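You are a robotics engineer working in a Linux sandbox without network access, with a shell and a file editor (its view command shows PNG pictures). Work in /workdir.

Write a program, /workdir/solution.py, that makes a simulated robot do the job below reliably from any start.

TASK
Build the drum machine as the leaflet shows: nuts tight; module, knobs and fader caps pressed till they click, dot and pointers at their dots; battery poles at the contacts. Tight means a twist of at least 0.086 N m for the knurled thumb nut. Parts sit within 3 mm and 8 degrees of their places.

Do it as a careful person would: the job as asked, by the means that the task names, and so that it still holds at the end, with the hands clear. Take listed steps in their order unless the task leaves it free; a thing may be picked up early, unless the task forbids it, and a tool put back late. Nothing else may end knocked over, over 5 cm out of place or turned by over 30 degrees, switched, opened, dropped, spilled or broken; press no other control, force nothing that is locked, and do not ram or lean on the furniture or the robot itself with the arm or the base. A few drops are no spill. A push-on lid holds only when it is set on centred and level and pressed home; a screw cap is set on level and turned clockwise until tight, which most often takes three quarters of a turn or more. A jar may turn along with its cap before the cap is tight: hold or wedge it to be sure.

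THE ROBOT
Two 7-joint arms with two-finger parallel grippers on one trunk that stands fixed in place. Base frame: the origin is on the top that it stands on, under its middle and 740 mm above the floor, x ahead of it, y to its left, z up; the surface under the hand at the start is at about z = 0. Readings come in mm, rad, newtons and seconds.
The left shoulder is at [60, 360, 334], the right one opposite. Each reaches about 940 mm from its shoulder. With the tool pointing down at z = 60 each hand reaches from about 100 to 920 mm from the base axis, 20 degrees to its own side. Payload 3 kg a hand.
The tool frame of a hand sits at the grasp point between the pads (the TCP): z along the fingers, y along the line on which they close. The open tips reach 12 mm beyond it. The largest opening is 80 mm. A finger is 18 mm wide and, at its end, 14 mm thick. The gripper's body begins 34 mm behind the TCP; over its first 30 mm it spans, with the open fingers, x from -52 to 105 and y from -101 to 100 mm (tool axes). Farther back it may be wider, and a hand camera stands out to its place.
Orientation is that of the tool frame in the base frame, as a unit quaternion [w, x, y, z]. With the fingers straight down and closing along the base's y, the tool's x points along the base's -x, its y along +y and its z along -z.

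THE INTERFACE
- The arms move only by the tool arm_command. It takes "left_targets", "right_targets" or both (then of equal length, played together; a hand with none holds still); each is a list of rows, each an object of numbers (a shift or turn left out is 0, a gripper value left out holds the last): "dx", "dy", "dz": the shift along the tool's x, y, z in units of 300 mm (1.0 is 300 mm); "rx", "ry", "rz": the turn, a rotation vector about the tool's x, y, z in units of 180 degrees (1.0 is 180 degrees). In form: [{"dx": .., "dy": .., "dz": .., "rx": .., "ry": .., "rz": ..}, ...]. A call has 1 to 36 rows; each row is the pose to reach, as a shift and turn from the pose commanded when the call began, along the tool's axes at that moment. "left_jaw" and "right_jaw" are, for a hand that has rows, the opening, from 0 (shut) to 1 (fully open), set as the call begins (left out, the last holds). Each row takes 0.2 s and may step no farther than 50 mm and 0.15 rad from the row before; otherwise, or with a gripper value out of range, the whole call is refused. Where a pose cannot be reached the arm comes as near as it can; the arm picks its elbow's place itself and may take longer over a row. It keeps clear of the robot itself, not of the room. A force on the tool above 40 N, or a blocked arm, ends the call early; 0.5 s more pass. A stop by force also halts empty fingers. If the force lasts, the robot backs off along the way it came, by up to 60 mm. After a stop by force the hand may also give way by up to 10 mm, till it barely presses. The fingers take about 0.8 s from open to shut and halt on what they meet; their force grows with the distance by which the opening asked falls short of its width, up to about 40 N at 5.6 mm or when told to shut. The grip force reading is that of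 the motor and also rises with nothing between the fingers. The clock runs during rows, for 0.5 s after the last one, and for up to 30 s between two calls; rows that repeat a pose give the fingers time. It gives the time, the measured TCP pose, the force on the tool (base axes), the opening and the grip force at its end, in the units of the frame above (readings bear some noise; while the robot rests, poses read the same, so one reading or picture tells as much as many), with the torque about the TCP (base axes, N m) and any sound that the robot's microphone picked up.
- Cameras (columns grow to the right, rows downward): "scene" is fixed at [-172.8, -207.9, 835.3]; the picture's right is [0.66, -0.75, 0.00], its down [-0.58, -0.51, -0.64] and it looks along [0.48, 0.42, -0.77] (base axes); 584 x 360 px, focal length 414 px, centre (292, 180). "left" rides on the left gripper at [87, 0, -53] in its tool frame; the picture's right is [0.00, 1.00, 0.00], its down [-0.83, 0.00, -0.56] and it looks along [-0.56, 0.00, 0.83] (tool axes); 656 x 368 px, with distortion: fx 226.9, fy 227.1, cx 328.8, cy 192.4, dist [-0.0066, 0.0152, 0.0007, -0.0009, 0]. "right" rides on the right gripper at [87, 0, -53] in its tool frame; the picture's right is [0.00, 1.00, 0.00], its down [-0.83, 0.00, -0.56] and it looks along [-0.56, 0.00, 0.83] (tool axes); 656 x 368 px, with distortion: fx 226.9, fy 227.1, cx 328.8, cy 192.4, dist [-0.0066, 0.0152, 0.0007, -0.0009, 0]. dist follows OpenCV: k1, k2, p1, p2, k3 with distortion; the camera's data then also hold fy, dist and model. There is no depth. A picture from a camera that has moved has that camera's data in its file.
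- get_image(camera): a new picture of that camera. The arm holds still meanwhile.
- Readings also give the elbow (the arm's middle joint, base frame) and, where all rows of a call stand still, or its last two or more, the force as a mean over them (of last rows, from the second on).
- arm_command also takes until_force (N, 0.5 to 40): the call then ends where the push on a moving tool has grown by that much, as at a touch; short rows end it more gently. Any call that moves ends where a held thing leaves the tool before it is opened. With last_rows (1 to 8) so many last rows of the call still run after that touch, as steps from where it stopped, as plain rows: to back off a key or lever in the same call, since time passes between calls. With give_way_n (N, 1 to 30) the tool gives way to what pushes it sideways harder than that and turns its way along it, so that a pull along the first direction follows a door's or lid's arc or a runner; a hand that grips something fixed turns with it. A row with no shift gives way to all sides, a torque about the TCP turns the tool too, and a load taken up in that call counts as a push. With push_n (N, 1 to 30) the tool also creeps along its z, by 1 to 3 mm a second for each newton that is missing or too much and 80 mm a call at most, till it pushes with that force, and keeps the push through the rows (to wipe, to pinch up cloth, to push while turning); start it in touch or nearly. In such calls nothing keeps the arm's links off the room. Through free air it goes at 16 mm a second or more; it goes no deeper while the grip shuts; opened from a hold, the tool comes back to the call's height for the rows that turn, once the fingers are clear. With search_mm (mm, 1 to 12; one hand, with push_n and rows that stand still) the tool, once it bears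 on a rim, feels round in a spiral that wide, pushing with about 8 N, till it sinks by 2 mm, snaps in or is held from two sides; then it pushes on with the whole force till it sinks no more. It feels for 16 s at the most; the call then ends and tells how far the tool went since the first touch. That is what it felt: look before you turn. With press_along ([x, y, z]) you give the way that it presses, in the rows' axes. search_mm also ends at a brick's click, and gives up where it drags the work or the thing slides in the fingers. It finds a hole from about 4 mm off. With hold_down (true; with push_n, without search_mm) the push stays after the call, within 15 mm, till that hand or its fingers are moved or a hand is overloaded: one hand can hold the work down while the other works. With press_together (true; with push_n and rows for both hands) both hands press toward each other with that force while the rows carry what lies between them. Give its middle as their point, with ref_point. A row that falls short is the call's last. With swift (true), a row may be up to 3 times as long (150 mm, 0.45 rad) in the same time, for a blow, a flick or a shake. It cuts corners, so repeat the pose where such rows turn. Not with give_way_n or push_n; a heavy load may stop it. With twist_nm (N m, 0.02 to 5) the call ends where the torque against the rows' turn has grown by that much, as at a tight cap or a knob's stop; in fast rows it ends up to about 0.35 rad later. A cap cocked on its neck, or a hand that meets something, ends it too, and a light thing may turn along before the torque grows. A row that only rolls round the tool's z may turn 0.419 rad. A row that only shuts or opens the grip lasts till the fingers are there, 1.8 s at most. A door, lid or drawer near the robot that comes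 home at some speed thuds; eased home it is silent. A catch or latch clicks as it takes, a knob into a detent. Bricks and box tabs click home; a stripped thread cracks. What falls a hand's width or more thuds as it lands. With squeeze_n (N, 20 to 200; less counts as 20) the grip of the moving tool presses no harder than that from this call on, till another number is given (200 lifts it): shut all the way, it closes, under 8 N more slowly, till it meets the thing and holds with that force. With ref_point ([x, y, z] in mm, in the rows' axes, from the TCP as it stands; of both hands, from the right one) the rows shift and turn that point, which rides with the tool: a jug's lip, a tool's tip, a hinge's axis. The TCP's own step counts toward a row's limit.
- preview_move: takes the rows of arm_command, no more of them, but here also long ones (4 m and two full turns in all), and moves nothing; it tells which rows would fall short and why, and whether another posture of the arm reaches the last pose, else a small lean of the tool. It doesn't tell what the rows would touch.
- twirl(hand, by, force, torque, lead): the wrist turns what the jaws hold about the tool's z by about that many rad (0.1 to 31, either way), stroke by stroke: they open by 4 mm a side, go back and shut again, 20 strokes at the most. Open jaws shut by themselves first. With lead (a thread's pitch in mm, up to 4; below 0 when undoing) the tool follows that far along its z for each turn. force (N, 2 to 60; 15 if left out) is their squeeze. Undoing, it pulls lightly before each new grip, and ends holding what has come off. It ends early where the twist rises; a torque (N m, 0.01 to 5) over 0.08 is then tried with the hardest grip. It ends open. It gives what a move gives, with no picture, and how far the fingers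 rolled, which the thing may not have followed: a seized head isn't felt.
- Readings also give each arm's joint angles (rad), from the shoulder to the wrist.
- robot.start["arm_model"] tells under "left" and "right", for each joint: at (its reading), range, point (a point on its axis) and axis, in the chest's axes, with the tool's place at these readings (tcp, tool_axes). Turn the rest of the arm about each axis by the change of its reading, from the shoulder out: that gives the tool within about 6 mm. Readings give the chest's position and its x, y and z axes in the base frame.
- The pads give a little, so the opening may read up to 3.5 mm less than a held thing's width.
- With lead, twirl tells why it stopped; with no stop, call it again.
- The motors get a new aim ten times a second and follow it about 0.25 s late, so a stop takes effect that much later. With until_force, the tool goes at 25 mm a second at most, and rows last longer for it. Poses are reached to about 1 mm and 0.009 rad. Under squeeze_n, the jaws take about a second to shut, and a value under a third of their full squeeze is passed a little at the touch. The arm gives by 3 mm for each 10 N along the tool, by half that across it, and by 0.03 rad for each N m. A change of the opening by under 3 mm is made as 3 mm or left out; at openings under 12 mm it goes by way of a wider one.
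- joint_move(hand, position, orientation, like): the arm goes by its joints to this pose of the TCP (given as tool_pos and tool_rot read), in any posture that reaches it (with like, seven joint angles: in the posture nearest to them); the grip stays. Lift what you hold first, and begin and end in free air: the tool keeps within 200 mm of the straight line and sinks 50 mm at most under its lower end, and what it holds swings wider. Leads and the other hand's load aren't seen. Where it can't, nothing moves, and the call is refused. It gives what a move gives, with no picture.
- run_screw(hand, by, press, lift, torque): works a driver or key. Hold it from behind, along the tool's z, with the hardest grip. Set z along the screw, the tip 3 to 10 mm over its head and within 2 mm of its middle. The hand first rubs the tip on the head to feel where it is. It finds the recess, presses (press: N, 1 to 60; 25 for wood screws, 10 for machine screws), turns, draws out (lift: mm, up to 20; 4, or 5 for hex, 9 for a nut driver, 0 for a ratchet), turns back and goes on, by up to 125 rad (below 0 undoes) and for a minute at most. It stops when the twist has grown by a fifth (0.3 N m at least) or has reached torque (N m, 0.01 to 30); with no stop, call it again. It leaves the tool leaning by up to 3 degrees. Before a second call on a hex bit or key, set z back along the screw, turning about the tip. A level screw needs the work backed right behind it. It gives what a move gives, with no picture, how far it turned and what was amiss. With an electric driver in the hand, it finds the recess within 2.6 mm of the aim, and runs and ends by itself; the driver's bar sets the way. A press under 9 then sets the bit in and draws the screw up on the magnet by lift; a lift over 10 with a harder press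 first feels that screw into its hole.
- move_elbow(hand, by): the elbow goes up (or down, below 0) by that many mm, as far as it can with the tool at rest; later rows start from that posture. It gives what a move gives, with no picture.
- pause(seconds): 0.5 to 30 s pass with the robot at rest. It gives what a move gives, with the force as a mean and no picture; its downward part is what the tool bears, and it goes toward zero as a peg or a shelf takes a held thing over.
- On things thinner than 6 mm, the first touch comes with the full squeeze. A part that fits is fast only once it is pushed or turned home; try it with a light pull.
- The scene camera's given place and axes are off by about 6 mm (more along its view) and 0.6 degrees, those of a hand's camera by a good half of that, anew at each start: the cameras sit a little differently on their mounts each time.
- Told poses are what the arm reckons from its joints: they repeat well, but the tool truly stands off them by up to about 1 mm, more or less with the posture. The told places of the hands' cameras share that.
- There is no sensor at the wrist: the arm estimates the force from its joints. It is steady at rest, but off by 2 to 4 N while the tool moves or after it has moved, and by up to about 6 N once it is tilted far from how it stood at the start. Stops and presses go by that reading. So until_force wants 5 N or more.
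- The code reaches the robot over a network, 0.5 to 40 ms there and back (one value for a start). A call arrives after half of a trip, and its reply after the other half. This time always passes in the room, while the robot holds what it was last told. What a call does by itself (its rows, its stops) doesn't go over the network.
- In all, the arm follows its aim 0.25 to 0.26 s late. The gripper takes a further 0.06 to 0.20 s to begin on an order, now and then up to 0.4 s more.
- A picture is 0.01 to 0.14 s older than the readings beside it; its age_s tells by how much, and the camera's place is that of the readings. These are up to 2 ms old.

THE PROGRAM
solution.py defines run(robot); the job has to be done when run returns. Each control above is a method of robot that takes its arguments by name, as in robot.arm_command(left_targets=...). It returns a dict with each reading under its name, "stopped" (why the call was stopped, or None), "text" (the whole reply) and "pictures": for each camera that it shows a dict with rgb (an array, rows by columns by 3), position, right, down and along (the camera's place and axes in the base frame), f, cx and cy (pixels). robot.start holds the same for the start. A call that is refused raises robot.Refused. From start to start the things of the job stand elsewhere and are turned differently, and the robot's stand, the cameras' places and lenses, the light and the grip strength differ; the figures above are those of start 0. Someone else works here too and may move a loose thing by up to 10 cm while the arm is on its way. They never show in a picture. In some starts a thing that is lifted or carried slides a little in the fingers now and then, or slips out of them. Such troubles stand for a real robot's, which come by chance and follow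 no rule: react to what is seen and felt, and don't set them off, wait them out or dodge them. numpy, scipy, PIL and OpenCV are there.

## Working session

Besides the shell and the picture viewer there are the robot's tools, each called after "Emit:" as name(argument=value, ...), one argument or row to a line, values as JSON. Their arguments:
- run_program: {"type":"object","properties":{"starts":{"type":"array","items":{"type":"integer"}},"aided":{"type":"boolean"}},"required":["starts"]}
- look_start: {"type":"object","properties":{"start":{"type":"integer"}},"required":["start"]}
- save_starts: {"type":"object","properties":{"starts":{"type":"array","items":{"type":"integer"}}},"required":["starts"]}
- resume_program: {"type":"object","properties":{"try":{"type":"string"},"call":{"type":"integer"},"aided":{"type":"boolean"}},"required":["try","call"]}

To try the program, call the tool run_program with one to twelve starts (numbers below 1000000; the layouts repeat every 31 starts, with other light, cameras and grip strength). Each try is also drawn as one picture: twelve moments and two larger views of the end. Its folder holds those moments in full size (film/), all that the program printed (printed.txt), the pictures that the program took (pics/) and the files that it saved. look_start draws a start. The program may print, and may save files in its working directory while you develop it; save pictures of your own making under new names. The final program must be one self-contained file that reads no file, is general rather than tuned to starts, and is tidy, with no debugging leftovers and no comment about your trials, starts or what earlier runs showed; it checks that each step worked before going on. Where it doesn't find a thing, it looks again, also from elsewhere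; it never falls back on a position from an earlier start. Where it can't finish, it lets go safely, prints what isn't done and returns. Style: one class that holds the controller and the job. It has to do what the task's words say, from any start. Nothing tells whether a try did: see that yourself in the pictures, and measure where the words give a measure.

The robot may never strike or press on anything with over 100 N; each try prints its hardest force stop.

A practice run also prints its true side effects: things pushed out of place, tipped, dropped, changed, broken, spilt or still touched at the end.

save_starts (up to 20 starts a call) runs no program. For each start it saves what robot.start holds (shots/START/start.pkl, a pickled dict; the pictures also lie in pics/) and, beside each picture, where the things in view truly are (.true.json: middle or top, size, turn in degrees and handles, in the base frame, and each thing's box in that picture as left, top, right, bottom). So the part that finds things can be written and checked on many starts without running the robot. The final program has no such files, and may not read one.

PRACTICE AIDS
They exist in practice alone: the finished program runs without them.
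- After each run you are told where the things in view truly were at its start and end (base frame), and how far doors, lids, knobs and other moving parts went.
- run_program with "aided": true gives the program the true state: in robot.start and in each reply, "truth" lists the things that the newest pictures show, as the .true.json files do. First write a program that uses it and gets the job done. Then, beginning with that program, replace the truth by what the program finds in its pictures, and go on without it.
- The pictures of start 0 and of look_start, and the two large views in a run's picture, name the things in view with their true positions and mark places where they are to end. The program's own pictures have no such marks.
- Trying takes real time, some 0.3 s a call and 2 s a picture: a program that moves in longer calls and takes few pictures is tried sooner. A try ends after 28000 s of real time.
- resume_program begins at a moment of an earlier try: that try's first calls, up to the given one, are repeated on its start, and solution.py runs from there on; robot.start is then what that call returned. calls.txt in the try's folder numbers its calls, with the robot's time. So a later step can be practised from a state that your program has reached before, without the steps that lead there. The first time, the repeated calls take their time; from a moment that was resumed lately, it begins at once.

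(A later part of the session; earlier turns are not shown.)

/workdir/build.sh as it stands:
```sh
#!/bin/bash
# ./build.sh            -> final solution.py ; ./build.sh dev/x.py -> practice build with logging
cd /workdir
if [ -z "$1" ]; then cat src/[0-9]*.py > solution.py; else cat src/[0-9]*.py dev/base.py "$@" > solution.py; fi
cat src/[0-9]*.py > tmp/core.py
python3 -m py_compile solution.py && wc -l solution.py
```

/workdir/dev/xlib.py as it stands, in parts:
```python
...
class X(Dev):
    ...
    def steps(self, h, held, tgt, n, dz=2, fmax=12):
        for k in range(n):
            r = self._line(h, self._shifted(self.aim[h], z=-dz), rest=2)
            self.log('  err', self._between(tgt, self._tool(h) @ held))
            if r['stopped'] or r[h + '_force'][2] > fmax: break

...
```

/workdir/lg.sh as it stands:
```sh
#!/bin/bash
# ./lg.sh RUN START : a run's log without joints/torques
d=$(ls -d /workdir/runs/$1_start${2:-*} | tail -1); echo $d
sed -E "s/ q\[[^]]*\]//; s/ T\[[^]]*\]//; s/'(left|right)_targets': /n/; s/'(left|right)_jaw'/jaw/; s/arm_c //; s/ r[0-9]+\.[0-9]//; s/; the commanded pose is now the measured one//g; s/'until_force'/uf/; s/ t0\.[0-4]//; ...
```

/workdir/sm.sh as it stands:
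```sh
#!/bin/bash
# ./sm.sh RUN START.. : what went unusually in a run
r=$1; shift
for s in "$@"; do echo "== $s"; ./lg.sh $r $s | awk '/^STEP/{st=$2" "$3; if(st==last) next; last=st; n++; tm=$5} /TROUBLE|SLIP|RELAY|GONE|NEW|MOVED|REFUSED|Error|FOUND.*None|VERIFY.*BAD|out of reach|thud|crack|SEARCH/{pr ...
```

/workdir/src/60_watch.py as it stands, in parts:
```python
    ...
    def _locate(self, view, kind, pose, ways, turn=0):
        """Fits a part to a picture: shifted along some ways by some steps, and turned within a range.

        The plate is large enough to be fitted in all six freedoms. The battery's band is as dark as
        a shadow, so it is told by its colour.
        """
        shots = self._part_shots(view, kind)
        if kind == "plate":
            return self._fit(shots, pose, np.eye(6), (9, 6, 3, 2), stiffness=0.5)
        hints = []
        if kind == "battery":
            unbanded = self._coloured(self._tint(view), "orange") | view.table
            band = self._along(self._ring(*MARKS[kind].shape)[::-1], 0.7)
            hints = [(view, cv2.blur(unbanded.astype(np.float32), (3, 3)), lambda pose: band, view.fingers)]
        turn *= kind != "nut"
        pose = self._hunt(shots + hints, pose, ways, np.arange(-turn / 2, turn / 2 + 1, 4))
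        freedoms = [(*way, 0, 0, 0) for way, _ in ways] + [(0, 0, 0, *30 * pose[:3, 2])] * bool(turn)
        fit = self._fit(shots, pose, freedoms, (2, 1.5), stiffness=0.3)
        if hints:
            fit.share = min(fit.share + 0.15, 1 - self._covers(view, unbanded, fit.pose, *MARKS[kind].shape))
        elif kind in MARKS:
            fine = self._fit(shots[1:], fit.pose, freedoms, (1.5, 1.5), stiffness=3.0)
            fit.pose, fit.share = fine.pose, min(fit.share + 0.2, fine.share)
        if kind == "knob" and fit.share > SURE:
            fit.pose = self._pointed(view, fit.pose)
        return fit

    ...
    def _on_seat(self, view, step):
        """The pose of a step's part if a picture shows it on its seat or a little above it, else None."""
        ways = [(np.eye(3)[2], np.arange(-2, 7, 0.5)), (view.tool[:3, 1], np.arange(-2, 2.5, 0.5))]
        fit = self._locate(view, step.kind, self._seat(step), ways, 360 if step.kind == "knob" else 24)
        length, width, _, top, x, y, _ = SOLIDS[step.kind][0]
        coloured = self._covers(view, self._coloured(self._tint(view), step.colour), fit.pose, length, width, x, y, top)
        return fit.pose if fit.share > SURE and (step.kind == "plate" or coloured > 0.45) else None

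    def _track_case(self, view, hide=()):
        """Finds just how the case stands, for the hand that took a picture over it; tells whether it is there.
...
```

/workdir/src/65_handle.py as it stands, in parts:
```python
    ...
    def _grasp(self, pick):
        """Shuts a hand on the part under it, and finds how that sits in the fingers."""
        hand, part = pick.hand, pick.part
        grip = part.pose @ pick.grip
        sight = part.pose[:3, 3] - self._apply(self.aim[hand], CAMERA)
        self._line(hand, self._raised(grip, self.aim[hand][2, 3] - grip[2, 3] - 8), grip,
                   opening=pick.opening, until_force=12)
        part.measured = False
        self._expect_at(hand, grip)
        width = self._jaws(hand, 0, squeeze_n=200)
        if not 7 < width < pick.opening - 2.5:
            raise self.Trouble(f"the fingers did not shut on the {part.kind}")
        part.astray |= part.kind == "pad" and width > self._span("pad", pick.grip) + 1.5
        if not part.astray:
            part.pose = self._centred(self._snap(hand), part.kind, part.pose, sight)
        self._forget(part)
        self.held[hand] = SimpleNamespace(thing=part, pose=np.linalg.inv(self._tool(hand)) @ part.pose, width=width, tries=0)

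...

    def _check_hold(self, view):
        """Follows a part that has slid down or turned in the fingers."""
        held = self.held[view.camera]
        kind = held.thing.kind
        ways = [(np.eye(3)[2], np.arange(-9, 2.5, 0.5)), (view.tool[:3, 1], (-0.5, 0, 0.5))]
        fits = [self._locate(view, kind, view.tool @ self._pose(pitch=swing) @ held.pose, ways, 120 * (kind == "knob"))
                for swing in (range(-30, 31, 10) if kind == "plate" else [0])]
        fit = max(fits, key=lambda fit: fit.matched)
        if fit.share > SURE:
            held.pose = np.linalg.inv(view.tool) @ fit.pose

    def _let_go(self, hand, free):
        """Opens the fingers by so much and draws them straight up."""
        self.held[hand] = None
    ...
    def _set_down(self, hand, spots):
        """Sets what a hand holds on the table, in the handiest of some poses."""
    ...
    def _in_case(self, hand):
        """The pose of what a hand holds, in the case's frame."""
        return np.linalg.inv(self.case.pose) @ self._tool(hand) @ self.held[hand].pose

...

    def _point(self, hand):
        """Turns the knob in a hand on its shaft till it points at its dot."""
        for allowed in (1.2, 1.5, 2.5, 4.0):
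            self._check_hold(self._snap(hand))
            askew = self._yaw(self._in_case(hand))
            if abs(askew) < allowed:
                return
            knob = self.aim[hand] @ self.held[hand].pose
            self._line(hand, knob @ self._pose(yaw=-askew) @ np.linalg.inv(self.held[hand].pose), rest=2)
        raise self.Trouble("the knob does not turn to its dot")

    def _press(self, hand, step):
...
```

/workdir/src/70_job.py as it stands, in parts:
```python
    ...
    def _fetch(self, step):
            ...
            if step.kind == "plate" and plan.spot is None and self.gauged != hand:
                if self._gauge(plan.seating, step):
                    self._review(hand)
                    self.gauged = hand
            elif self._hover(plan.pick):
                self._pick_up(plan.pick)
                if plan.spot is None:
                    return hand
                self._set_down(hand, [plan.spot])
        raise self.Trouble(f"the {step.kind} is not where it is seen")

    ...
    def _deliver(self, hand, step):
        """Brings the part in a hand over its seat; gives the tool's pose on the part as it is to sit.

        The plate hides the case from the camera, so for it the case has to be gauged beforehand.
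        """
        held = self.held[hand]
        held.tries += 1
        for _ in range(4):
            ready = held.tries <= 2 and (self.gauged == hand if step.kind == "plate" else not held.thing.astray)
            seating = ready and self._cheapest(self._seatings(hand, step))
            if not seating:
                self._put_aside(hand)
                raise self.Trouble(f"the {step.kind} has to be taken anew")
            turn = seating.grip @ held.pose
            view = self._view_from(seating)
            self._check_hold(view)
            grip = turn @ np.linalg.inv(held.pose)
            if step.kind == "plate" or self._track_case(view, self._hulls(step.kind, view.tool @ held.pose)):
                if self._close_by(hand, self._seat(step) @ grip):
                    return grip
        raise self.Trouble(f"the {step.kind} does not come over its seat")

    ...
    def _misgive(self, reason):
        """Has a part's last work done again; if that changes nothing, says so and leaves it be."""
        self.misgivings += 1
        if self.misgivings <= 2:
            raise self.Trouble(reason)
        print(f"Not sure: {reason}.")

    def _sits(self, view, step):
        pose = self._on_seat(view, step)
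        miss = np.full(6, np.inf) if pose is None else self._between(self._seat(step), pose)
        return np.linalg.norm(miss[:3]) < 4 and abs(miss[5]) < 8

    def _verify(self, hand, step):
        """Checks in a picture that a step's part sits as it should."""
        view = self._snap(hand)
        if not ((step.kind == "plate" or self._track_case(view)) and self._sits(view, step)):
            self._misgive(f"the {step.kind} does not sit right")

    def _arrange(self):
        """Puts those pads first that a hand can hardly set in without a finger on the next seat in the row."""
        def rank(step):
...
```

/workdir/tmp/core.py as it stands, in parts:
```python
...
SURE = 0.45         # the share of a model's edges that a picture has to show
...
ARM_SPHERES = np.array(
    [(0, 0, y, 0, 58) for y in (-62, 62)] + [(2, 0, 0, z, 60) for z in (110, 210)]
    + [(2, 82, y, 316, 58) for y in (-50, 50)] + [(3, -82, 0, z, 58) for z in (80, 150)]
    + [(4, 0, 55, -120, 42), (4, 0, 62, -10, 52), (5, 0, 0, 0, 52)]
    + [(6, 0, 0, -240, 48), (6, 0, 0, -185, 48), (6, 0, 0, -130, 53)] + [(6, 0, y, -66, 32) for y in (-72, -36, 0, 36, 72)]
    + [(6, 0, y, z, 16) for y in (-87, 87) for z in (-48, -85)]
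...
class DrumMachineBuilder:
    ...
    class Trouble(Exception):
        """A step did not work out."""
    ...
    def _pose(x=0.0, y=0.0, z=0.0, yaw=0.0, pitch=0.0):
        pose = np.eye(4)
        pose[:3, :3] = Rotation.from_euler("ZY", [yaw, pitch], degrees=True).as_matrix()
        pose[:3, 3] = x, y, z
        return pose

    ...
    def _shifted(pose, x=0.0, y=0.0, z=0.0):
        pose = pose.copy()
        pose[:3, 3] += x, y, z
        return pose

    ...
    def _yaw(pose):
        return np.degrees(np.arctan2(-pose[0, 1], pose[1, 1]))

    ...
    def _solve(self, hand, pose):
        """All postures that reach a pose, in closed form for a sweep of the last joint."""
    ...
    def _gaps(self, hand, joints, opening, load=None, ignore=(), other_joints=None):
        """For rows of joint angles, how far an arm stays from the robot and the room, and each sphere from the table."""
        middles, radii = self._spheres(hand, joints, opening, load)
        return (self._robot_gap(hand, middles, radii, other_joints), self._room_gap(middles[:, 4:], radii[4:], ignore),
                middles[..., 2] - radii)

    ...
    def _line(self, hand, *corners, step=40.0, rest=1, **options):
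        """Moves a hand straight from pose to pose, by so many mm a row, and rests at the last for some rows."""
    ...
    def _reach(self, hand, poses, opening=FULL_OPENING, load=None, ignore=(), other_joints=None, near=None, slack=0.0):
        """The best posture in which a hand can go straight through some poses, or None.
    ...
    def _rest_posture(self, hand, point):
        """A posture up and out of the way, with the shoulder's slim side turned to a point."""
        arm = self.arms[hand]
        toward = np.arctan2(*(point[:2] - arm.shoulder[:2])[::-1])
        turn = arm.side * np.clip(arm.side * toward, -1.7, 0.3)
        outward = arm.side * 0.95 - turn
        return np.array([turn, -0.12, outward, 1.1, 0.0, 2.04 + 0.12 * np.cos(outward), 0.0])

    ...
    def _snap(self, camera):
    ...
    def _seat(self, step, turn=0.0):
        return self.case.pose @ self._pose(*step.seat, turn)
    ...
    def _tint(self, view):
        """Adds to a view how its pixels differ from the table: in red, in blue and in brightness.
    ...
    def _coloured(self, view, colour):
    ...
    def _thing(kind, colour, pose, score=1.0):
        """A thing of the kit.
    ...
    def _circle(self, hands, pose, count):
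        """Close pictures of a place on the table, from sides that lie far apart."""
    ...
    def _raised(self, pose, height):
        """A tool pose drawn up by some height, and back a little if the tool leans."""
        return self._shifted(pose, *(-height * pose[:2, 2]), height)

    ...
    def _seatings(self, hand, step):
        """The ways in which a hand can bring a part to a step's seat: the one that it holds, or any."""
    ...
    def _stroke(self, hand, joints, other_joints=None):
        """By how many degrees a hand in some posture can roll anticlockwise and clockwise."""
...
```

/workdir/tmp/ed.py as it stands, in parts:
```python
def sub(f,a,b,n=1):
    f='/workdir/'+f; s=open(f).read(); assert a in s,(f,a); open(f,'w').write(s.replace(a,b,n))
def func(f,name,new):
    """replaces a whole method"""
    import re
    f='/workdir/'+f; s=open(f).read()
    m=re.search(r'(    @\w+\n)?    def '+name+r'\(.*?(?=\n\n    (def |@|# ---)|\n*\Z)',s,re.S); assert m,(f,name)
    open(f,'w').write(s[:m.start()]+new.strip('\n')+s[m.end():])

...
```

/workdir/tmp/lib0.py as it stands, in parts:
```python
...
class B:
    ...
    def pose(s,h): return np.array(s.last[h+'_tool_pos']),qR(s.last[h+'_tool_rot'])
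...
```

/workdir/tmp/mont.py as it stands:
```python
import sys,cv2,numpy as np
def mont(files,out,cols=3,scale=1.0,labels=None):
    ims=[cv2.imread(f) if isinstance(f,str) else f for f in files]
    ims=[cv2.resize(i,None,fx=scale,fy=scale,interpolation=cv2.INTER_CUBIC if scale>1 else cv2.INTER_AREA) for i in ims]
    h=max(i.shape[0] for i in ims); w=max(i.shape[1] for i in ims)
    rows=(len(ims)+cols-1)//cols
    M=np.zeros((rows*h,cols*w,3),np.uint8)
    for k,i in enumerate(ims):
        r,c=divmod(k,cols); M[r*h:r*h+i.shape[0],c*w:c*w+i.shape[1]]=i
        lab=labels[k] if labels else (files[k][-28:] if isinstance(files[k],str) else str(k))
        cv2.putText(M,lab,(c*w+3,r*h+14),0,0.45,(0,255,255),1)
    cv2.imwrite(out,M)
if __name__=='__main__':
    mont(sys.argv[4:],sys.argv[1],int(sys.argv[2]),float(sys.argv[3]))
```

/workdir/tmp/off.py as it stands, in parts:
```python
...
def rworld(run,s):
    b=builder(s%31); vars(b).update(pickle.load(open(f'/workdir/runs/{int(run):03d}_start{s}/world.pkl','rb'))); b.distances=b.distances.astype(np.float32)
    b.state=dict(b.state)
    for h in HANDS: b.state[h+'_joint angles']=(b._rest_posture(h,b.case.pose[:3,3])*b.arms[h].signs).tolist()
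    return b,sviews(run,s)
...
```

View /workdir/tmp/a.png

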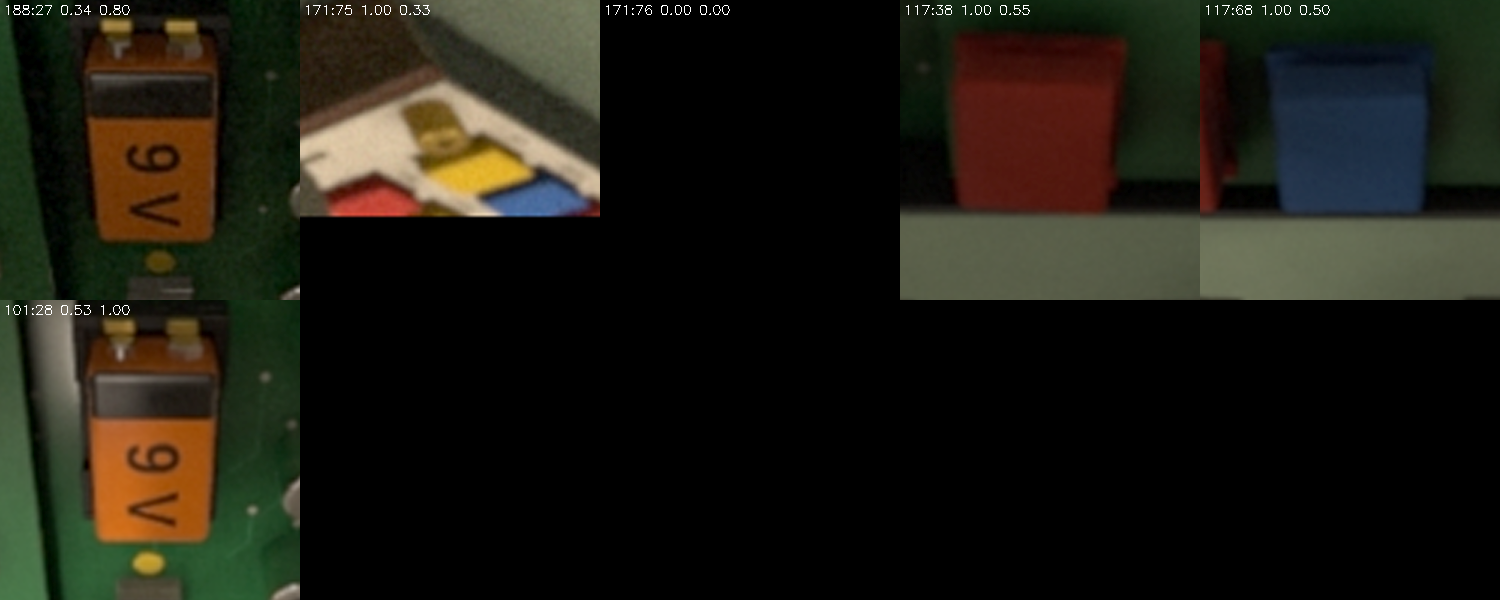

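```bash
cd /workdir && cat tmp/ed.py && cat > tmp/e1.py <<'E'
from ed import *
H='/workdir/src/65_handle.py'; J='/workdir/src/70_job.py'; W='/workdir/src/60_watch.py'
sub(H,'width=width, tries=0)','width=width, chances=2)')
func(H,'_check_hold','''    def _check_hold(self, view):
        """Follows a part that has slid down or turned in the fingers; tells whether the picture shows it."""
        held = self.held[view.camera]
        kind = held.thing.kind
        ways = [(np.eye(3)[2], np.arange(-9, 2.5, 0.5)), (view.tool[:3, 1], (-0.5, 0, 0.5))]
        fits = [self._locate(view, kind, view.tool @ self._pose(pitch=swing) @ held.pose, ways, 120 * (kind == "knob"))
                for swing in (range(-30, 31, 10) if kind == "plate" else [0])]
        fit = max(fits, key=lambda fit: fit.matched)
        risen = fit.pose[2, 3] - (view.tool @ held.pose)[2, 3] if kind == "pad" else 0.0
        if fit.share > SURE:
            held.pose = np.linalg.inv(view.tool) @ self._shifted(fit.pose, z=-max(risen, 0))
        return fit.share > SURE
''')
func(H,'_point','''    def _point(self, hand):
        """Turns the knob in a hand on its shaft till it points at its dot."""
        for allowed in (1.2, 1.5, 2.5, 4.0):
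            seen = self._check_hold(self._snap(hand))
            askew = self._yaw(self._in_case(hand))
            if abs(askew) < allowed:
                return seen or self._misgive("the knob's pointer is not to be seen")
            knob = self.aim[hand] @ self.held[hand].pose
            self._line(hand, knob @ self._pose(yaw=-askew) @ np.linalg.inv(self.held[hand].pose), rest=2)
        raise self.Trouble("the knob does not turn to its dot")
''')
sub(J,'''                self._set_down(hand, [plan.spot])
''','''                held = self.held[hand]
                held.chances = 0
                self._set_down(hand, [plan.spot @ self._pose(yaw=turn) for turn in (0, self._yaw(plan.pick.grip @ held.pose))])
''')
sub(J,'''        held.tries += 1
''','''        held.chances -= 1
''')
sub(J,'held.tries <= 2','held.chances >= 0')
sub(W,'unbanded = self._coloured(self._tint(view), "orange") | view.table','unbanded = self._coloured(self._tint(view), "orange") | self._coloured(view, "red") | view.table')
sub(W,'coloured > 0.45','coloured > 0.25')
func(J,'_verify','''    def _verify(self, hand, step):
        """Checks in a picture, and if that leaves doubt from other sides, that a step's part sits as it should."""
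        def shown(view):
            return (step.kind == "plate" or self._track_case(view)) and self._sits(view, step)

        if not shown(self._snap(hand)) and not all(map(shown, self._circle([hand], self._pose(*self._seat(step)[:2, 3]), 2))):
            self._misgive(f"the {step.kind} does not sit right")
''')
E
cd tmp && python3 e1.py && cd .. && grep -n 'tries\|chances' src/*.py dev/*.py | head
```

```text
def sub(f,a,b,n=1):
    f='/workdir/'+f; s=open(f).read(); assert a in s,(f,a); open(f,'w').write(s.replace(a,b,n))
def func(f,name,new):
    """replaces a whole method"""
    import re
    f='/workdir/'+f; s=open(f).read()
    m=re.search(r'(    @\w+\n)?    def '+name+r'\(.*?(?=\n\n    (def |@|# ---)|\n*\Z)',s,re.S); assert m,(f,name)
    open(f,'w').write(s[:m.start()]+new.strip('\n')+s[m.end():])

def drop(f,name):
    import re
    f='/workdir/'+f; s=open(f).read()
    m=re.search(r'\n\n(    @\w+\n)?    def '+name+r'\(.*?(?=\n\n    (def |@|# ---)|\n*\Z)',s,re.S); assert m,(f,name)
    open(f,'w').write(s[:m.start()]+s[m.end():])Traceback (most recent call last):
  File "/workdir/tmp/e1.py", line 3, in <module>
    sub(H,'width=width, tries=0)','width=width, chances=2)')
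    ~~~^^^^^^^^^^^^^^^^^^^^^^^^^^^^^^^^^^^^^^^^^^^^^^^^^^^^^
  File "/workdir/tmp/ed.py", line 2, in sub
    f='/workdir/'+f; s=open(f).read(); assert a in s,(f,a); open(f,'w').write(s.replace(a,b,n))
                       ~~~~^^^
FileNotFoundError: [Errno 2] No such file or directory: '/workdir//workdir/src/65_handle.py'
```

```bash
cd /workdir && W=190 ./sm.sh 046 171 165 | grep -v 'MOVED\|REFUSED joint' | sed -E 's/@.*//' | uniq -c
```

```text
      1 == 171
      1 [1 battery] RELAY left battery
      1 [6 pad] RELAY left pad
      1 [12 nut]  #391 l {n3} -> [265.3 -388.2 114.4] y-176.0 F[-1.7, 0.3, 0.7] w36.6 g0.2 t730 left hand out of reach, approached as far as the arm can: row 3 (row 3: the arm would meet the other a
      1 [12 nut]  #392 l {n3} -> [265.4 -388.1 114.5] y-176.0 F[-2.3, -0.1, 1.6] w36.6 g0.0 t731 left hand out of reach, approached as far as the arm can: row 1 (row 1: the arm would meet the other 
      1 [12 nut]  #393 l {n13} -> [265.4 -388.1 114.5] y-176.0 F[-2.5, -0.3, 1.7] w36.6 g0.1 t732 left hand out of reach, approached as far as the arm can: row 1 (row 1: the arm would meet the other
      1 [12 nut]  #399 l {n3} -> [307. -400.6 150.2] y45.0 F[-4.1, -0.5, -0.4] w36.6 g0.0 t742 left hand out of reach, approached as far as the arm can: row 1 (row 1: the arm would meet the other ar
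      1 [12 nut]  #406 l {n16} -> [270.4 -390.1 147.4] y-105.4 F[-2.6, 1.2, 1.2] w36.6 g0.1 t756 left hand out of reach, approached as far as the arm can: row 10 (row 10: the arm would meet the othe
      7 [12 nut] TROUBLE attempt neither hand can bring the nut to its seat 
      1 [12 nut]  #568 l {uf: 12, n4, jaw: 29.1} -> [191. -398.4 32.9] y179.9 t19.8 F[-4.3, -1.2, 3.0] w28.8 g0.0 t1025 left hand out of reach, approached as far as the arm can: row 3 (row 3: the ar
      1 [12 nut] TROUBLE attempt the left hand did not arrive: it fell short 
      1 [12 nut]  #575 l {n7} -> [264.8 -376.2 111.1] y115.1 t0.5 F[-2.4, -0.1, 3.0] w33.8 g0.0 t1037 left hand out of reach, approached as far as the arm can: row 4 (row 4: the arm would meet the o
      1 [12 nut]  #576 l {n7} -> [265. -376.3 111.5] y115.2 F[-2.6, 0.0, 3.1] w33.8 g0.0 t1038 left hand out of reach, approached as far as the arm can: row 1 (row 1: the arm would meet the other ar
      2 [12 nut] TROUBLE attempt neither hand can bring the nut to its seat 
      1 [12 nut] RELAY left nut
      1 [16 knob] RELAY left knob
      1 [16 knob] TROUBLE attempt there is no room to set the knob down 
      2 [16 knob] TROUBLE attempt the knob does not sit right 
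      1 last step 18 cap t1478 real time 1699 cpu 102 calls 853
      1 == 165
      1 [0 module] TROUBLE attempt the fingers did not shut on the module 
      1 [0 module] GONE module purple [417.36 488.27]
      1 [0 module] NEW module purple [445.97 401.21] 0.93
      1 [0 module] RELAY left module
      1 [1 battery] RELAY left battery
      1 [5 pad] RELAY left pad
      1 [7 pad] NEW knob black [163.34 119.58] 0.62
      1 [7 pad] RELAY right pad
      1 [7 pad] GONE knob black [163.34 119.58]
      1 [8 plate] RELAY left plate
      1 [12 nut] RELAY left nut
      1 [12 nut] RELAY right nut
      1 [12 nut] TROUBLE attempt the nut has to be taken anew 
      1 [12 nut] RELAY right nut
      1 [12 nut] TROUBLE attempt the nut has to be taken anew 
      1 [12 nut] RELAY right nut
      1 [12 nut] TROUBLE attempt the nut has to be taken anew 
      1 [18 cap] RELAY right cap
      1 last step 18 cap t1248 real time 1559 cpu 85 calls 752
```

```bash
cd /workdir/tmp && sed -i "s#'/workdir/src#'src#g" e1.py && python3 e1.py && cd .. && grep -n 'tries\b\|chances' src/*.py dev/*.py | head; ./lg.sh 046 165 | awk '/^STEP 12 /{f=1} /^STEP 13 /{f=0} f' | grep -v '^ fit' | cut -c1-170 | head -100
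```

```text
src/35_travel.py:155:        """Bars a hand from a pose if what it tries there does not work out."""
src/65_handle.py:38:        self.held[hand] = SimpleNamespace(thing=part, pose=np.linalg.inv(self._tool(hand)) @ part.pose, width=width, chances=2)
src/70_job.py:38:                held.chances = 0
src/70_job.py:63:        held.chances -= 1
src/70_job.py:65:            ready = held.chances >= 0 and (self.gauged == hand if step.kind == "plate" else not held.thing.astray)
STEP 12 nut yellow t862 real 1012 call 470
 HOVER left [451.99 -86.45 0. ] y-0.0 grip [-1.41 5.26 16.69] y-75.0 t27.0 w 29 cost 6.1
 #471 joint l {} -> [441.9 -48.9 91.6] y-74.8 t26.8 F[-0.5, 0.8, 1.1] w35.8 g0.1 t866 
 #472 l {n1} -> [442.1 -48.5 91.5] y-74.8 t27.0 F[0.8, 2.0, 0.4] w35.8 g0.0 t867 
 #473 pic 86 left hover nut
 #474 l {uf: 12, n4, jaw: 29.1} -> [451.8 -80.5 16.7] y-74.8 t27.0 F[0.0, 1.7, 0.9] w28.6 g0.0 t871 
 #475 l {'squeeze_n': 200, n1, jaw: 0.0} -> [451.8 -80.4 16.6] y-74.8 t27.0 F[0.0, 1.7, 1.0] w17.1 g22.0 t872 
 #476 pic 87 left grasp nut
 HELD [-1.11 5.24 16.55] y-74.8 t27.0
 #477 l {n3} -> [442.3 -47.5 91.9] y-74.8 t27.0 F[-0.1, 0.7, -0.1] w17.1 g22.5 t874 
RELAY left nut
 #478 joint l {} -> [469.5 -2.1 91.7] y-74.8 t27.2 F[0.6, -0.6, -0.8] w17.1 g21.7 t875 
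 #479 l {n1} -> [469.7 -2.2 91.9] y-74.8 t27.0 F[0.5, -0.6, -0.7] w17.1 g21.8 t875 
 #480 pic 88 left setdown
 #481 l {uf: 12, n2} -> [476.1 -25.9 36.3] y-74.8 t27.0 F[-0.5, 0.6, 0.1] w17.1 g21.7 t878 
 #482 l {uf: 8, n11} -> [479.5 -35.3 16.8] y-74.9 t27.1 F[-0.2, 1.7, 2.8] w17.1 g22.2 t881 
 #483 l {n1, jaw: 25.1} -> [479.3 -35.3 15.5] y-74.9 t27.1 F[0.9, 2.0, -1.0] w24.9 g0.1 t882 
 #484 l {n5} -> [469.2 0.4 96.7] y-74.9 t27.1 F[0.2, -0.6, 0.1] w24.9 g0.0 t884 
 HOVER right [480.59 -40.55 0. ] y-0.0 grip [0. 0. 15.] y120.0 t0.0 w 29 cost 0.5
 #485 joint l {} -> [427.7 273. 251.4] y-34.2 F[2.2, 1.5, -0.6] w24.9 g0.0 t889 
 #486 joint l {} -> [497.4 390.7 369.5] y-40.6 F[1.3, -0.4, -1.3] w24.9 g0.0 t890 
 #487 joint l {} -> [307. 779.3 682.2] y54.5 t7.0 F[0.6, 2.0, 1.7] w24.9 g0.0 t893 
 #488 joint r {} -> [552.2 -279.5 374.7] y63.8 F[2.4, -0.3, 1.6] w36.4 g0.1 t896 
 #489 joint r {} -> [480.6 -40.8 90.4] y120.0 F[0.8, 1.3, 3.0] w36.4 g0.1 t898 
 #490 r {n1} -> [480.6 -40.9 90.3] y120.0 F[0.9, 1.1, 3.4] w36.4 g0.2 t899 
 #491 pic 89 right hover nut
 #492 r {uf: 12, n4, jaw: 29.4} -> [479. -40. 15.3] y120.0 F[0.3, -1.3, 1.1] w29.4 g0.0 t903 
 #493 r {'squeeze_n': 200, n1, jaw: 0.0} -> [479. -40. 15.3] y120.0 F[0.3, -1.3, 1.0] w17.1 g22.2 t904 
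 #494 pic 90 right grasp nut
 HELD [0.09 -0.07 15.29] y120.0
 #495 r {n2} -> [479.1 -40.1 90.5] y119.9 F[3.4, -0.3, -1.3] w17.1 g21.7 t905 
RELAY right nut
 #496 joint r {} -> [479.7 -40.9 90. ] y120.0 F[3.1, 0.4, -1.6] w17.1 g21.6 t907 
 #497 r {n1} -> [479.7 -40.9 90. ] y120.0 F[3.2, 0.4, -1.9] w17.1 g22.2 t908 
 #498 pic 91 right setdown
 #499 r {uf: 12, n2} -> [480. -40.6 35.2] y120.0 F[0.5, 0.2, 1.3] w17.1 g22.2 t910 
 #500 r {uf: 8, n10} -> [479.9 -40.8 15.1] y120.0 F[2.1, -0.6, 2.2] w17.1 g21.8 t913 
 #501 r {n1, jaw: 25.1} -> [480.5 -40.6 14.9] y120.0 F[1.4, -0.2, 1.5] w25.2 g0.1 t914 
 #502 r {n5} -> [480.2 -40.5 96.2] y120.0 F[0.5, 0.6, 0.1] w25.2 g0.1 t916 
TROUBLE attempt the nut has to be taken anew @ ['_deliver', '_deliver']
STEP 12 nut yellow t916 real 1065 call 502
 HOVER right [479.81 -40.73 0. ] y-0.0 grip [0. 0. 15.] y120.0 t0.0 w 29 cost 0.0
 #503 joint r {} -> [479.8 -41.6 90.9] y120.0 F[1.0, -0.7, 2.6] w25.2 g0.1 t919 
 #504 r {n1} -> [479.9 -41.3 90.7] y120.0 F[0.8, -0.4, 2.2] w25.2 g0.0 t919 
 #505 pic 92 right hover nut
 #506 r {uf: 12, n4, jaw: 29.4} -> [479.7 -41.7 15.6] y120.0 F[0.7, 0.6, 1.6] w29.1 g0.0 t923 
 #507 r {'squeeze_n': 200, n1, jaw: 0.0} -> [479.7 -41.7 15.6] y120.0 F[1.1, 0.6, 1.6] w17.1 g22.2 t924 
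 #508 pic 93 right grasp nut
 HELD [0.89 -0.54 15.55] y120.0
 #509 r {n2} -> [479.5 -41.3 90.5] y120.0 F[0.9, -0.2, -0.5] w17.1 g22.5 t925 
RELAY right nut
 #510 joint r {} -> [481.2 -41.5 91. ] y120.0 F[0.9, -0.9, -0.1] w17.1 g22.1 t927 
 #511 r {n1} -> [481.1 -41.5 90.9] y120.0 F[0.8, -0.8, -0.1] w17.1 g21.6 t928 
 #512 pic 94 right setdown
 #513 r {uf: 12, n2} -> [481.6 -41.4 36. ] y120.0 F[1.0, 0.4, 1.9] w17.1 g22.5 t930 
 #514 r {uf: 8, n10} -> [481.3 -41.2 15.6] y120.0 F[1.1, 1.1, 3.2] w17.1 g22.3 t933 
 #515 r {n1, jaw: 25.1} -> [481.2 -41.3 14.5] y120.0 F[1.7, 1.5, 2.8] w25.2 g0.1 t934 
 #516 r {n5} -> [481.5 -41.4 97. ] y120.0 F[3.4, 1.8, 1.4] w25.2 g0.1 t935 
TROUBLE attempt the nut has to be taken anew @ ['_deliver', '_deliver']
STEP 12 nut yellow t935 real 1084 call 516
 HOVER right [480.41 -40.66 0. ] y-0.0 grip [0. 0. 15.] y120.0 t0.0 w 29 cost 0.0
 #517 joint r {} -> [480.6 -41.7 90.3] y120.0 F[3.2, 2.0, 2.4] w25.2 g0.1 t938 
 #518 r {n1} -> [480.5 -41.7 90.3] y120.0 F[3.4, 1.7, 2.5] w25.2 g0.0 t939 
 #519 pic 95 right hover nut
 #520 r {uf: 12, n4, jaw: 29.4} -> [480.5 -41.9 15.8] y120.0 F[0.0, -0.6, -0.2] w29.1 g0.2 t943 
 #521 r {'squeeze_n': 200, n1, jaw: 0.0} -> [480.5 -41.9 16. ] y120.0 F[0.3, -0.5, 0.3] w17.1 g22.2 t944 
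 #522 pic 96 right grasp nut
 HELD [0.25 -0.46 15.68] y120.0
 #523 r {n2} -> [481. -40.3 90.2] y120.0 F[1.3, -1.4, 0.0] w17.1 g21.9 t946 
RELAY right nut
 #524 joint r {} -> [481.1 -40.4 90.2] y120.0 F[1.3, -1.4, 0.1] w17.1 g21.9 t947 
 #525 r {n1} -> [481.1 -40.5 90.2] y120.0 F[1.4, -1.4, 0.0] w17.1 g21.8 t948 
 #526 pic 97 right setdown
 #527 r {uf: 12, n2} -> [480.7 -39.9 35.5] y120.0 F[0.1, -0.5, 2.4] w17.1 g21.8 t951 
 #528 r {uf: 8, n10} -> [480.4 -40.2 15.6] y120.0 F[-0.9, 0.2, 2.4] w17.1 g22.6 t954 STOP stopped in row 10 (right hand): TOUCH 
 #529 r {n1, jaw: 25.1} -> [480.4 -40.2 15.5] y120.0 F[-0.4, 0.4, 2.0] w25.2 g0.0 t955 
 #530 r {n5} -> [480.8 -40. 97. ] y120.0 F[1.5, -0.3, 2.5] w25.2 g0.1 t956 
TROUBLE attempt the nut has to be taken anew @ ['_deliver', '_deliver']
STEP 12 nut yellow t956 real 1105 call 530
 HOVER right [480.15 -39.74 0. ] y-0.0 grip [0. 0. 15.] y120.0 t0.0 w 29 cost 0.0
 #531 joint r {} -> [480.6 -39.4 89.7] y120.0 F[2.1, -1.0, 2.4] w25.2 g0.2 t959 
 #532 r {n1} -> [480.6 -39.5 89.6] y120.0 F[2.4, -0.9, 2.4] w25.2 g0.0 t960 
 #533 pic 98 right hover nut
 #534 r {uf: 12, n4, jaw: 29.4} -> [479.5 -39.7 14.8] y120.0 F[1.5, -0.3, 1.8] w29.1 g0.1 t964 
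 #535 r {'squeeze_n': 200, n1, jaw: 0.0} -> [479.5 -39.7 14.8] y120.0 F[1.6, -0.3, 1.8] w17.1 g22.3 t965 
 #536 pic 99 right grasp nut
 HELD [-0.06 0.62 14.17] y120.0
 #537 r {n2} -> [479.7 -39.7 90.2] y120.0 F[2.0, 1.5, 0.6] w17.1 g21.8 t966 
 #538 joint l {} -> [283.3 729. 718.2] y54.3 t5.2 F[0.2, 4.6, -0.3] w24.9 g0.0 t968 
 #539 joint r {} -> [410.7 125. 106.1] y146.6 F[1.1, -0.9, 0.4] w17.1 g21.7 t970 
 #540 joint r {} -> [263. 323.3 93.6] y177.1 t0.8 F[0.9, 0.1, -0.1] w17.1 g21.6 t971 
 #541 r {n2} -> [246.5 378.2 89.8] y179.5 F[0.0, 0.3, 0.5] w17.1 g21.9 t973 
 #542 r {n1} -> [246.3 378.1 89.4] y179.5 F[0.8, 0.3, 0.4] w17.1 g22.4 t973 
 #543 pic 100 right seat nut
 HOLD nut [0.01 0.74 0.06 -0. -0. -0. ]
 #544 r {uf: 12, n3} -> [244. 378.3 65.4] y179.5 F[0.1, 0.4, 1.1] w17.1 g22.5 t975 
 #545 r {n3} -> [243.7 377.4 64.9] y179.5 F[2.0, 1.1, 1.5] w17.1 g22.5 t976 
 ALIGNED [0.17 0.17 0.18 -0.04 0.14 0.06]
 #546 r {uf: 9, n5} -> [244.4 377.3 58.5] y179.5 F[1.2, 0.9, 3.1] w16.8 g21.6 t978 STOP stopped in row 5 (right hand): TOUCH 
 INSERTED nut foot-rest 0.9 off [0.53 -0.27 5.42 0.04 -0.14 -0.06]
```

```bash
cd /workdir && ./build.sh dev/xlib.py dev/full.py && cat > tmp/t101.py <<'E'
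from off import *
b,V=rworld(46,165)
for i in (90,93,96,99):
    v=V[i]; print(i,v.tag,[k for k in vars(V.meta[i])] if i==90 else '')
    b.case.pose=v.case; b.done=b.steps[:v.done]; b.loose=[b._thing(*p) for p in v.loose]
    step=b.steps[12]
    b.state['right_joint angles']=(v.joints['right']*b.arms['right'].signs).tolist()
    b.held['right']=None
    S=b._seatings('right',step); print(' free',[(s.yaw,round(s.cost,1),b._stroke('right',s.joints,b._rest_posture('left',s.pose[:3,3])),round(s.gap)) for s in S])
    k=V.meta[i+1]
    b.held['right']=NS(thing=b._thing('nut','yellow',np.eye(4)),pose=k.held[1],width=17)
    old=b._stroke; L=[]
    def st(*a):
        r=old(*a); L.append((tuple(map(int,r)),a[1].round(2).tolist())); return r
    b._stroke=st
    S=b._seatings('right',step); del b._stroke
    print(' held',[(s.yaw,round(s.cost,1),round(s.gap)) for s in S]); print(*L,sep='\n')
E
cd tmp && python3 t101.py
```

```text
2477 solution.py
90 grasp nut ['camera', 'centre', 'axes', 'focal', 'middle', 'dist', 'tool', 'width', 'tag', 'truth', 'mount', 'case', 'joints', 'tools', 'index', 'done', 'placed', 'held', 'loose']
 free [(-90, np.float64(9.1), (np.int64(55), np.int64(45)), 29)]
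 held []
((90, 15), [0.76, 1.28, 1.02, 1.12, -1.04, 1.24, -0.9])
93 grasp nut 
 free [(-90, np.float64(9.1), (np.int64(55), np.int64(45)), 29)]
 held []
((90, 15), [0.75, 1.29, 1.03, 1.12, -1.05, 1.24, -0.9])
96 grasp nut 
 free [(-90, np.float64(9.1), (np.int64(55), np.int64(45)), 29)]
 held []
((90, 15), [0.76, 1.28, 1.03, 1.13, -1.04, 1.24, -0.9])
99 grasp nut 
 free [(-90, np.float64(9.1), (np.int64(55), np.int64(45)), 29)]
 held [(-90, np.float64(9.5), 30)]
((85, 15), [0.76, 1.28, 1.03, 1.12, -1.05, 1.24, -0.9])
((55, 45), [0.75, 1.3, 1.04, 1.12, -1.07, 1.25, -1.42])
```

```bash
cd /workdir && cat src/20_kin.py src/25_room.py
```

```text
    # ------------------------------------------------------------------ kinematics

    def _read_arm(self, hand):
        """Shoulder, joint ranges and the signs that mirror this arm into a common convention."""
        model = self.robot.start["arm_model"][hand]
        mirror = np.sign(model["axis"][0][2])
        signs = np.array([mirror, 1, mirror, 1, mirror, 1, mirror])
        shoulder = np.array(model["point"][1]) + [0, 0, self.robot.start["chest position"][2]]
        return SimpleNamespace(shoulder=shoulder, signs=signs, side=np.sign(shoulder[1]),
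                               limits=np.sort(np.array(model["range"]) * signs[:, None]) + [0.05, -0.05])

    def _joints(self, hand):
        return np.array(self.state[hand + "_joint angles"]) * self.arms[hand].signs

    def _tool(self, hand):
        w, x, y, z = self.state[hand + "_tool_rot"]
        pose = np.eye(4)
        pose[:3, :3] = Rotation.from_quat([x, y, z, w]).as_matrix()
        pose[:3, 3] = self.state[hand + "_tool_pos"]
        return pose

    @staticmethod
    def _turns(axis, angles):
        """Rotation matrices about y or z, one for each angle."""
        cos, sin = np.cos(angles), np.sin(angles)
        zero, one = np.zeros_like(cos), np.ones_like(cos)
        rows = ([cos, -sin, zero, sin, cos, zero, zero, zero, one] if axis == "z"
                else [cos, zero, sin, zero, one, zero, -sin, zero, cos])
        return np.stack(rows, -1).reshape(-1, 3, 3)

    def _chain(self, hand, joints):
        """Link rotations, elbow, wrist and tool poses for rows of joint angles."""
        joints = np.atleast_2d(joints)
        links, turn = [], np.eye(3)
        for axis, angles in zip("zyzyzyz", joints.T):
            turn = turn @ self._turns(axis, angles)
            links.append(turn)
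        elbow = self.arms[hand].shoulder + links[2] @ UPPER_ARM
        wrist = elbow + links[3] @ FOREARM
        tool = np.tile(np.eye(4), (len(joints), 1, 1))
        tool[:, :3, :3], tool[:, :3, 3] = links[6], wrist + links[5] @ WRIST
        return SimpleNamespace(links=links, elbow=elbow, wrist=wrist, tool=tool)

    def _solve(self, hand, pose):
        """All postures that reach a pose, in closed form for a sweep of the last joint."""
        arm = self.arms[hand]
        q7 = np.tile(np.arange(*arm.limits[6], 0.02), 2)
        branch = np.repeat([1, -1], len(q7) // 2)
        link6 = pose[:3, :3] @ self._turns("z", -q7)
        back = arm.shoulder - pose[:3, 3] + link6 @ WRIST
        upper, fore = np.linalg.norm(UPPER_ARM), np.linalg.norm(FOREARM)
        straight = np.arctan2(*UPPER_ARM[::2]) - np.arctan2(*FOREARM[::2])
        with np.errstate(invalid="ignore"):
            q4 = straight + np.arccos(((back ** 2).sum(1) - upper ** 2 - fore ** 2) / (2 * upper * fore))
            seen4 = -(self._turns("y", -q4) @ UPPER_ARM + FOREARM)
            seen6 = np.einsum("nji,nj->ni", link6, back)
            q6 = (branch * np.arccos(seen4[:, 2] / np.hypot(seen6[:, 0], seen6[:, 2]))
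                  - np.arctan2(seen6[:, 0], seen6[:, 2]))
        seen5 = np.einsum("nij,nj->ni", self._turns("y", q6), seen6)
        q5 = np.arctan2(0.0, seen4[:, 0]) - np.arctan2(seen5[:, 1], seen5[:, 0])
        link3 = link6 @ self._turns("y", -q6) @ self._turns("z", -q5) @ self._turns("y", -q4)
        found = []
        for lean in (1, -1):
            q1 = np.arctan2(lean * link3[:, 1, 2], lean * link3[:, 0, 2])
            q2 = lean * np.arccos(np.clip(link3[:, 2, 2], -1, 1))
            q3 = np.arctan2(lean * link3[:, 2, 1], -lean * link3[:, 2, 0])
            found.append(np.c_[q1, q2, q3, q4, q5, q6, q7])
        found = np.vstack(found)
        found[:, :6] = (found[:, :6] + np.pi) % (2 * np.pi) - np.pi
        return found[((found >= arm.limits[:, 0]) & (found <= arm.limits[:, 1])).all(1)]

    def _strain(self, hand, joints):
        """How awkward postures are: twisted, with the elbow low, or near a joint's end."""
        limits = self.arms[hand].limits
        slack = np.minimum(joints - limits[:, 0], limits[:, 1] - joints)
        slack[:, 3] = np.minimum(2 * slack[:, 3], joints[:, 3] - 0.45)
        sideways = np.abs(self._chain(hand, joints).links[3][:, 2, 1])
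        return (0.3 * np.abs(joints[:, 2]) + 0.5 * np.abs(joints[:, 4]) + 4 * sideways ** 2
                + 60 * (np.maximum(0.2 - slack, 0) ** 2).sum(1))

    # ------------------------------------------------------------------ room to move in

    def _spheres(self, hand, joints, opening=FULL_OPENING, load=None):
        """Middles and radii of the spheres that cover an arm, its fingers and points of a load."""
        chain = self._chain(hand, joints)
        fingers = FINGER_SPHERES + [0, opening / 2, 0, 0]
        extra = [fingers, fingers * [1, -1, 1, 1]] + ([] if load is None else [np.c_[load, np.ones(len(load))]])
        model = np.vstack([ARM_SPHERES, np.insert(np.vstack(extra), 0, 6, axis=1)])
        link = model[:, 0].astype(int)
        shoulder = np.broadcast_to(self.arms[hand].shoulder, chain.elbow.shape)
        origins = np.stack([shoulder] * 3 + [chain.elbow, chain.wrist, chain.wrist, chain.tool[:, :3, 3]], 1)
        turns = np.stack(chain.links, 1)
        return origins[:, link] + np.einsum("nsij,sj->nsi", turns[:, link], model[:, 1:4]), model[:, 4]

    def _base_spheres(self, hand):
        x, y, _ = self.arms[hand].shoulder
        return np.array([(x - 75, y, 40, 85), (x, y, 20, 87), (x, y, 60, 85), (x, y, 100, 81), (x, y, 140, 81),
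                         (x, y, 180, 80), (x, y, 240, 64), (x, y, 300, 62)], float)

    @staticmethod
    def _gap(middles, radii, others):
        """For each row of spheres, the least distance to some other spheres."""
        squares = ((middles ** 2).sum(2)[..., None] - 2 * middles @ others[:, :3].T + (others[:, :3] ** 2).sum(1))
        return (np.sqrt(np.maximum(squares, 0)) - radii[:, None] - others[:, 3]).min((1, 2))

    def _robot_gap(self, hand, middles, radii, other_joints=None):
        """How far an arm stays from the other one and from its own base."""
        other = self._other(hand)
        theirs, sizes = self._spheres(other, self._joints(other) if other_joints is None else other_joints)
        rest = np.vstack([np.c_[theirs[0], sizes], self._base_spheres(other)])
        own = np.vstack([self._base_spheres(hand)] + [np.c_[middles[:1, :2].mean(1), [[62.0]]]])
        upper = np.linalg.norm(middles[:, 8:, None] - middles[:, None, :3], axis=3) - radii[8:, None] - radii[:3]
        return np.minimum.reduce([self._gap(middles, radii, rest), self._gap(middles[:, 8:], radii[8:], own),
                                  upper.min((1, 2))])

    def _room_gap(self, middles, radii, ignore=()):
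        """How far spheres stay from the wall, the post, what the map holds and the things of the kit."""
        gap = np.minimum((self.wall - middles[..., 0] - radii).min(1), self._gap(middles, radii, POST_SPHERES))
        cells = np.round((middles[..., :2] - MAP_CORNER) / MAP_CELL).astype(int)
        cells = np.clip(cells, 0, np.array(MAP_SHAPE) - 1)
        above = np.maximum(middles[..., 2] - MAP_LEVELS[:, None, None] - 10, 0)
        mapped = np.hypot(self.distances[:, cells[..., 0], cells[..., 1]], above).min(0)
        gap = np.minimum(gap, (mapped - radii).min(1) + self.leeway)
        low = middles[..., 2].min(0) - radii < 110
        if low.any():
            for thing in self._things():
                if not any(thing is other for other in ignore):
                    gap = np.minimum(gap, (self._distance(thing, middles[:, low]) - radii[low]).min(1))
        return gap

    def _gaps(self, hand, joints, opening, load=None, ignore=(), other_joints=None):
        """For rows of joint angles, how far an arm stays from the robot and the room, and each sphere from the table."""
        middles, radii = self._spheres(hand, joints, opening, load)
        return (self._robot_gap(hand, middles, radii, other_joints), self._room_gap(middles[:, 4:], radii[4:], ignore),
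                middles[..., 2] - radii)

    def _distance(self, thing, points):
        """Distances of points from a thing, below zero inside it."""
        local = (points - thing.pose[:3, 3]) @ thing.pose[:3, :3]
        least = np.inf
        for length, width, foot, top, x, y, _ in BULK.get(thing.kind, SOLIDS[thing.kind]):
            off = np.abs(local - [x, y, (foot + top) / 2])
            if not width:
                off[..., 0], off[..., 1] = np.linalg.norm(off[..., :2], axis=-1), -length
            out = off - [length / 2, width / 2, (top - foot) / 2]
            least = np.minimum(least, np.linalg.norm(np.maximum(out, 0), axis=-1) + np.minimum(out.max(-1), 0))
        return least

    def _things(self):
        return self.loose + ([self.case] if self.case else [])

    @staticmethod
    def _other(hand):
        return HANDS[hand == "left"]
```

```bash
cd /workdir/tmp && cat > t102.py <<'E'
from off import *
b,V=rworld(46,165)
for i in (90,99):
    v=V[i]
    b.case.pose=v.case; b.done=b.steps[:v.done]; b.loose=[b._thing(*p) for p in v.loose]
    step=b.steps[12]
    b.state['right_joint angles']=(v.joints['right']*b.arms['right'].signs).tolist()
    k=V.meta[i+1]
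    hp=k.held[1]
    for turn in range(0,360,30):
        grip=b._pose(yaw=turn)@np.linalg.inv(hp)
        if abs(b._yaw(grip)+75)>50: continue
        pose=b._seat(step)@grip
        oj=b._rest_posture('left',pose[:3,3])
        for top in (75,62):
            out=[]
            for share in (0,.5,1):
                p=b._raised(pose,share*(top-39)); J=b._solve('right',p); J=J[(np.abs(J[:,2])<1.8)&(J[:,1]>-.9)]
                if not len(J): out.append(None); continue
                r,ro,h=b._gaps('right',J,26,None,[b.case],oj); ro=np.minimum(ro,h[:,:len(ARM_SPHERES)].min(1)-2)
                ok=(r>17)&(ro>1); out.append((len(J),int(ok.sum()),round(float(r.max()),1),round(float(ro[r>17].max(initial=-9)),1)))
            print(i,round(b._yaw(grip)),top,out, bool(b._reach('right',[b._raised(pose,s*(top-39)) for s in (0,.5,1)],26,ignore=[b.case],slack=1.5,other_joints=oj)))
E
python3 t102.py
```

```text
90 -120 75 [(44, 16, 44.5, 84.4), (44, 11, 39.8, 102.4), (44, 8, 34.6, 120.4)] True
90 -120 62 [(44, 16, 44.5, 84.4), (44, 12, 42.1, 95.9), (44, 10, 38.1, 107.4)] True
90 -90 75 [(44, 16, 47.3, 84.3), (44, 11, 40.1, 102.3), (44, 8, 35.0, 120.3)] False
90 -90 62 [(44, 16, 47.3, 84.3), (44, 13, 42.5, 95.8), (44, 10, 38.5, 107.3)] False
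90 -60 75 [(45, 17, 47.9, 84.3), (44, 11, 40.3, 102.3), (44, 8, 35.1, 120.3)] False
90 -60 62 [(45, 17, 47.9, 84.3), (44, 13, 42.7, 95.8), (44, 10, 38.6, 107.3)] False
90 -30 75 [(43, 15, 24.5, 84.3), (45, 12, 23.2, 102.3), (44, 8, 24.2, 120.3)] False
90 -30 62 [(43, 15, 24.5, 84.3), (45, 14, 23.4, 95.8), (44, 10, 23.2, 107.3)] False
99 -120 75 [(44, 16, 43.9, 83.3), (44, 11, 39.5, 101.3), (44, 8, 34.1, 119.3)] True
99 -120 62 [(44, 16, 43.9, 83.3), (44, 12, 41.9, 94.8), (44, 10, 37.8, 106.3)] True
99 -90 75 [(44, 16, 47.0, 83.2), (44, 11, 39.8, 101.2), (44, 8, 34.5, 119.2)] True
99 -90 62 [(44, 16, 47.0, 83.2), (44, 12, 42.2, 94.7), (44, 10, 38.1, 106.2)] True
99 -60 75 [(44, 16, 47.4, 83.2), (44, 11, 40.1, 101.2), (44, 8, 34.7, 119.2)] False
99 -60 62 [(44, 16, 47.4, 83.2), (44, 13, 42.5, 94.7), (44, 10, 38.4, 106.2)] False
99 -30 75 [(43, 15, 23.8, 83.2), (44, 11, 22.5, 101.2), (44, 8, 23.4, 119.2)] False
99 -30 62 [(43, 15, 23.8, 83.2), (44, 13, 22.8, 94.7), (44, 10, 22.5, 106.2)] False
```

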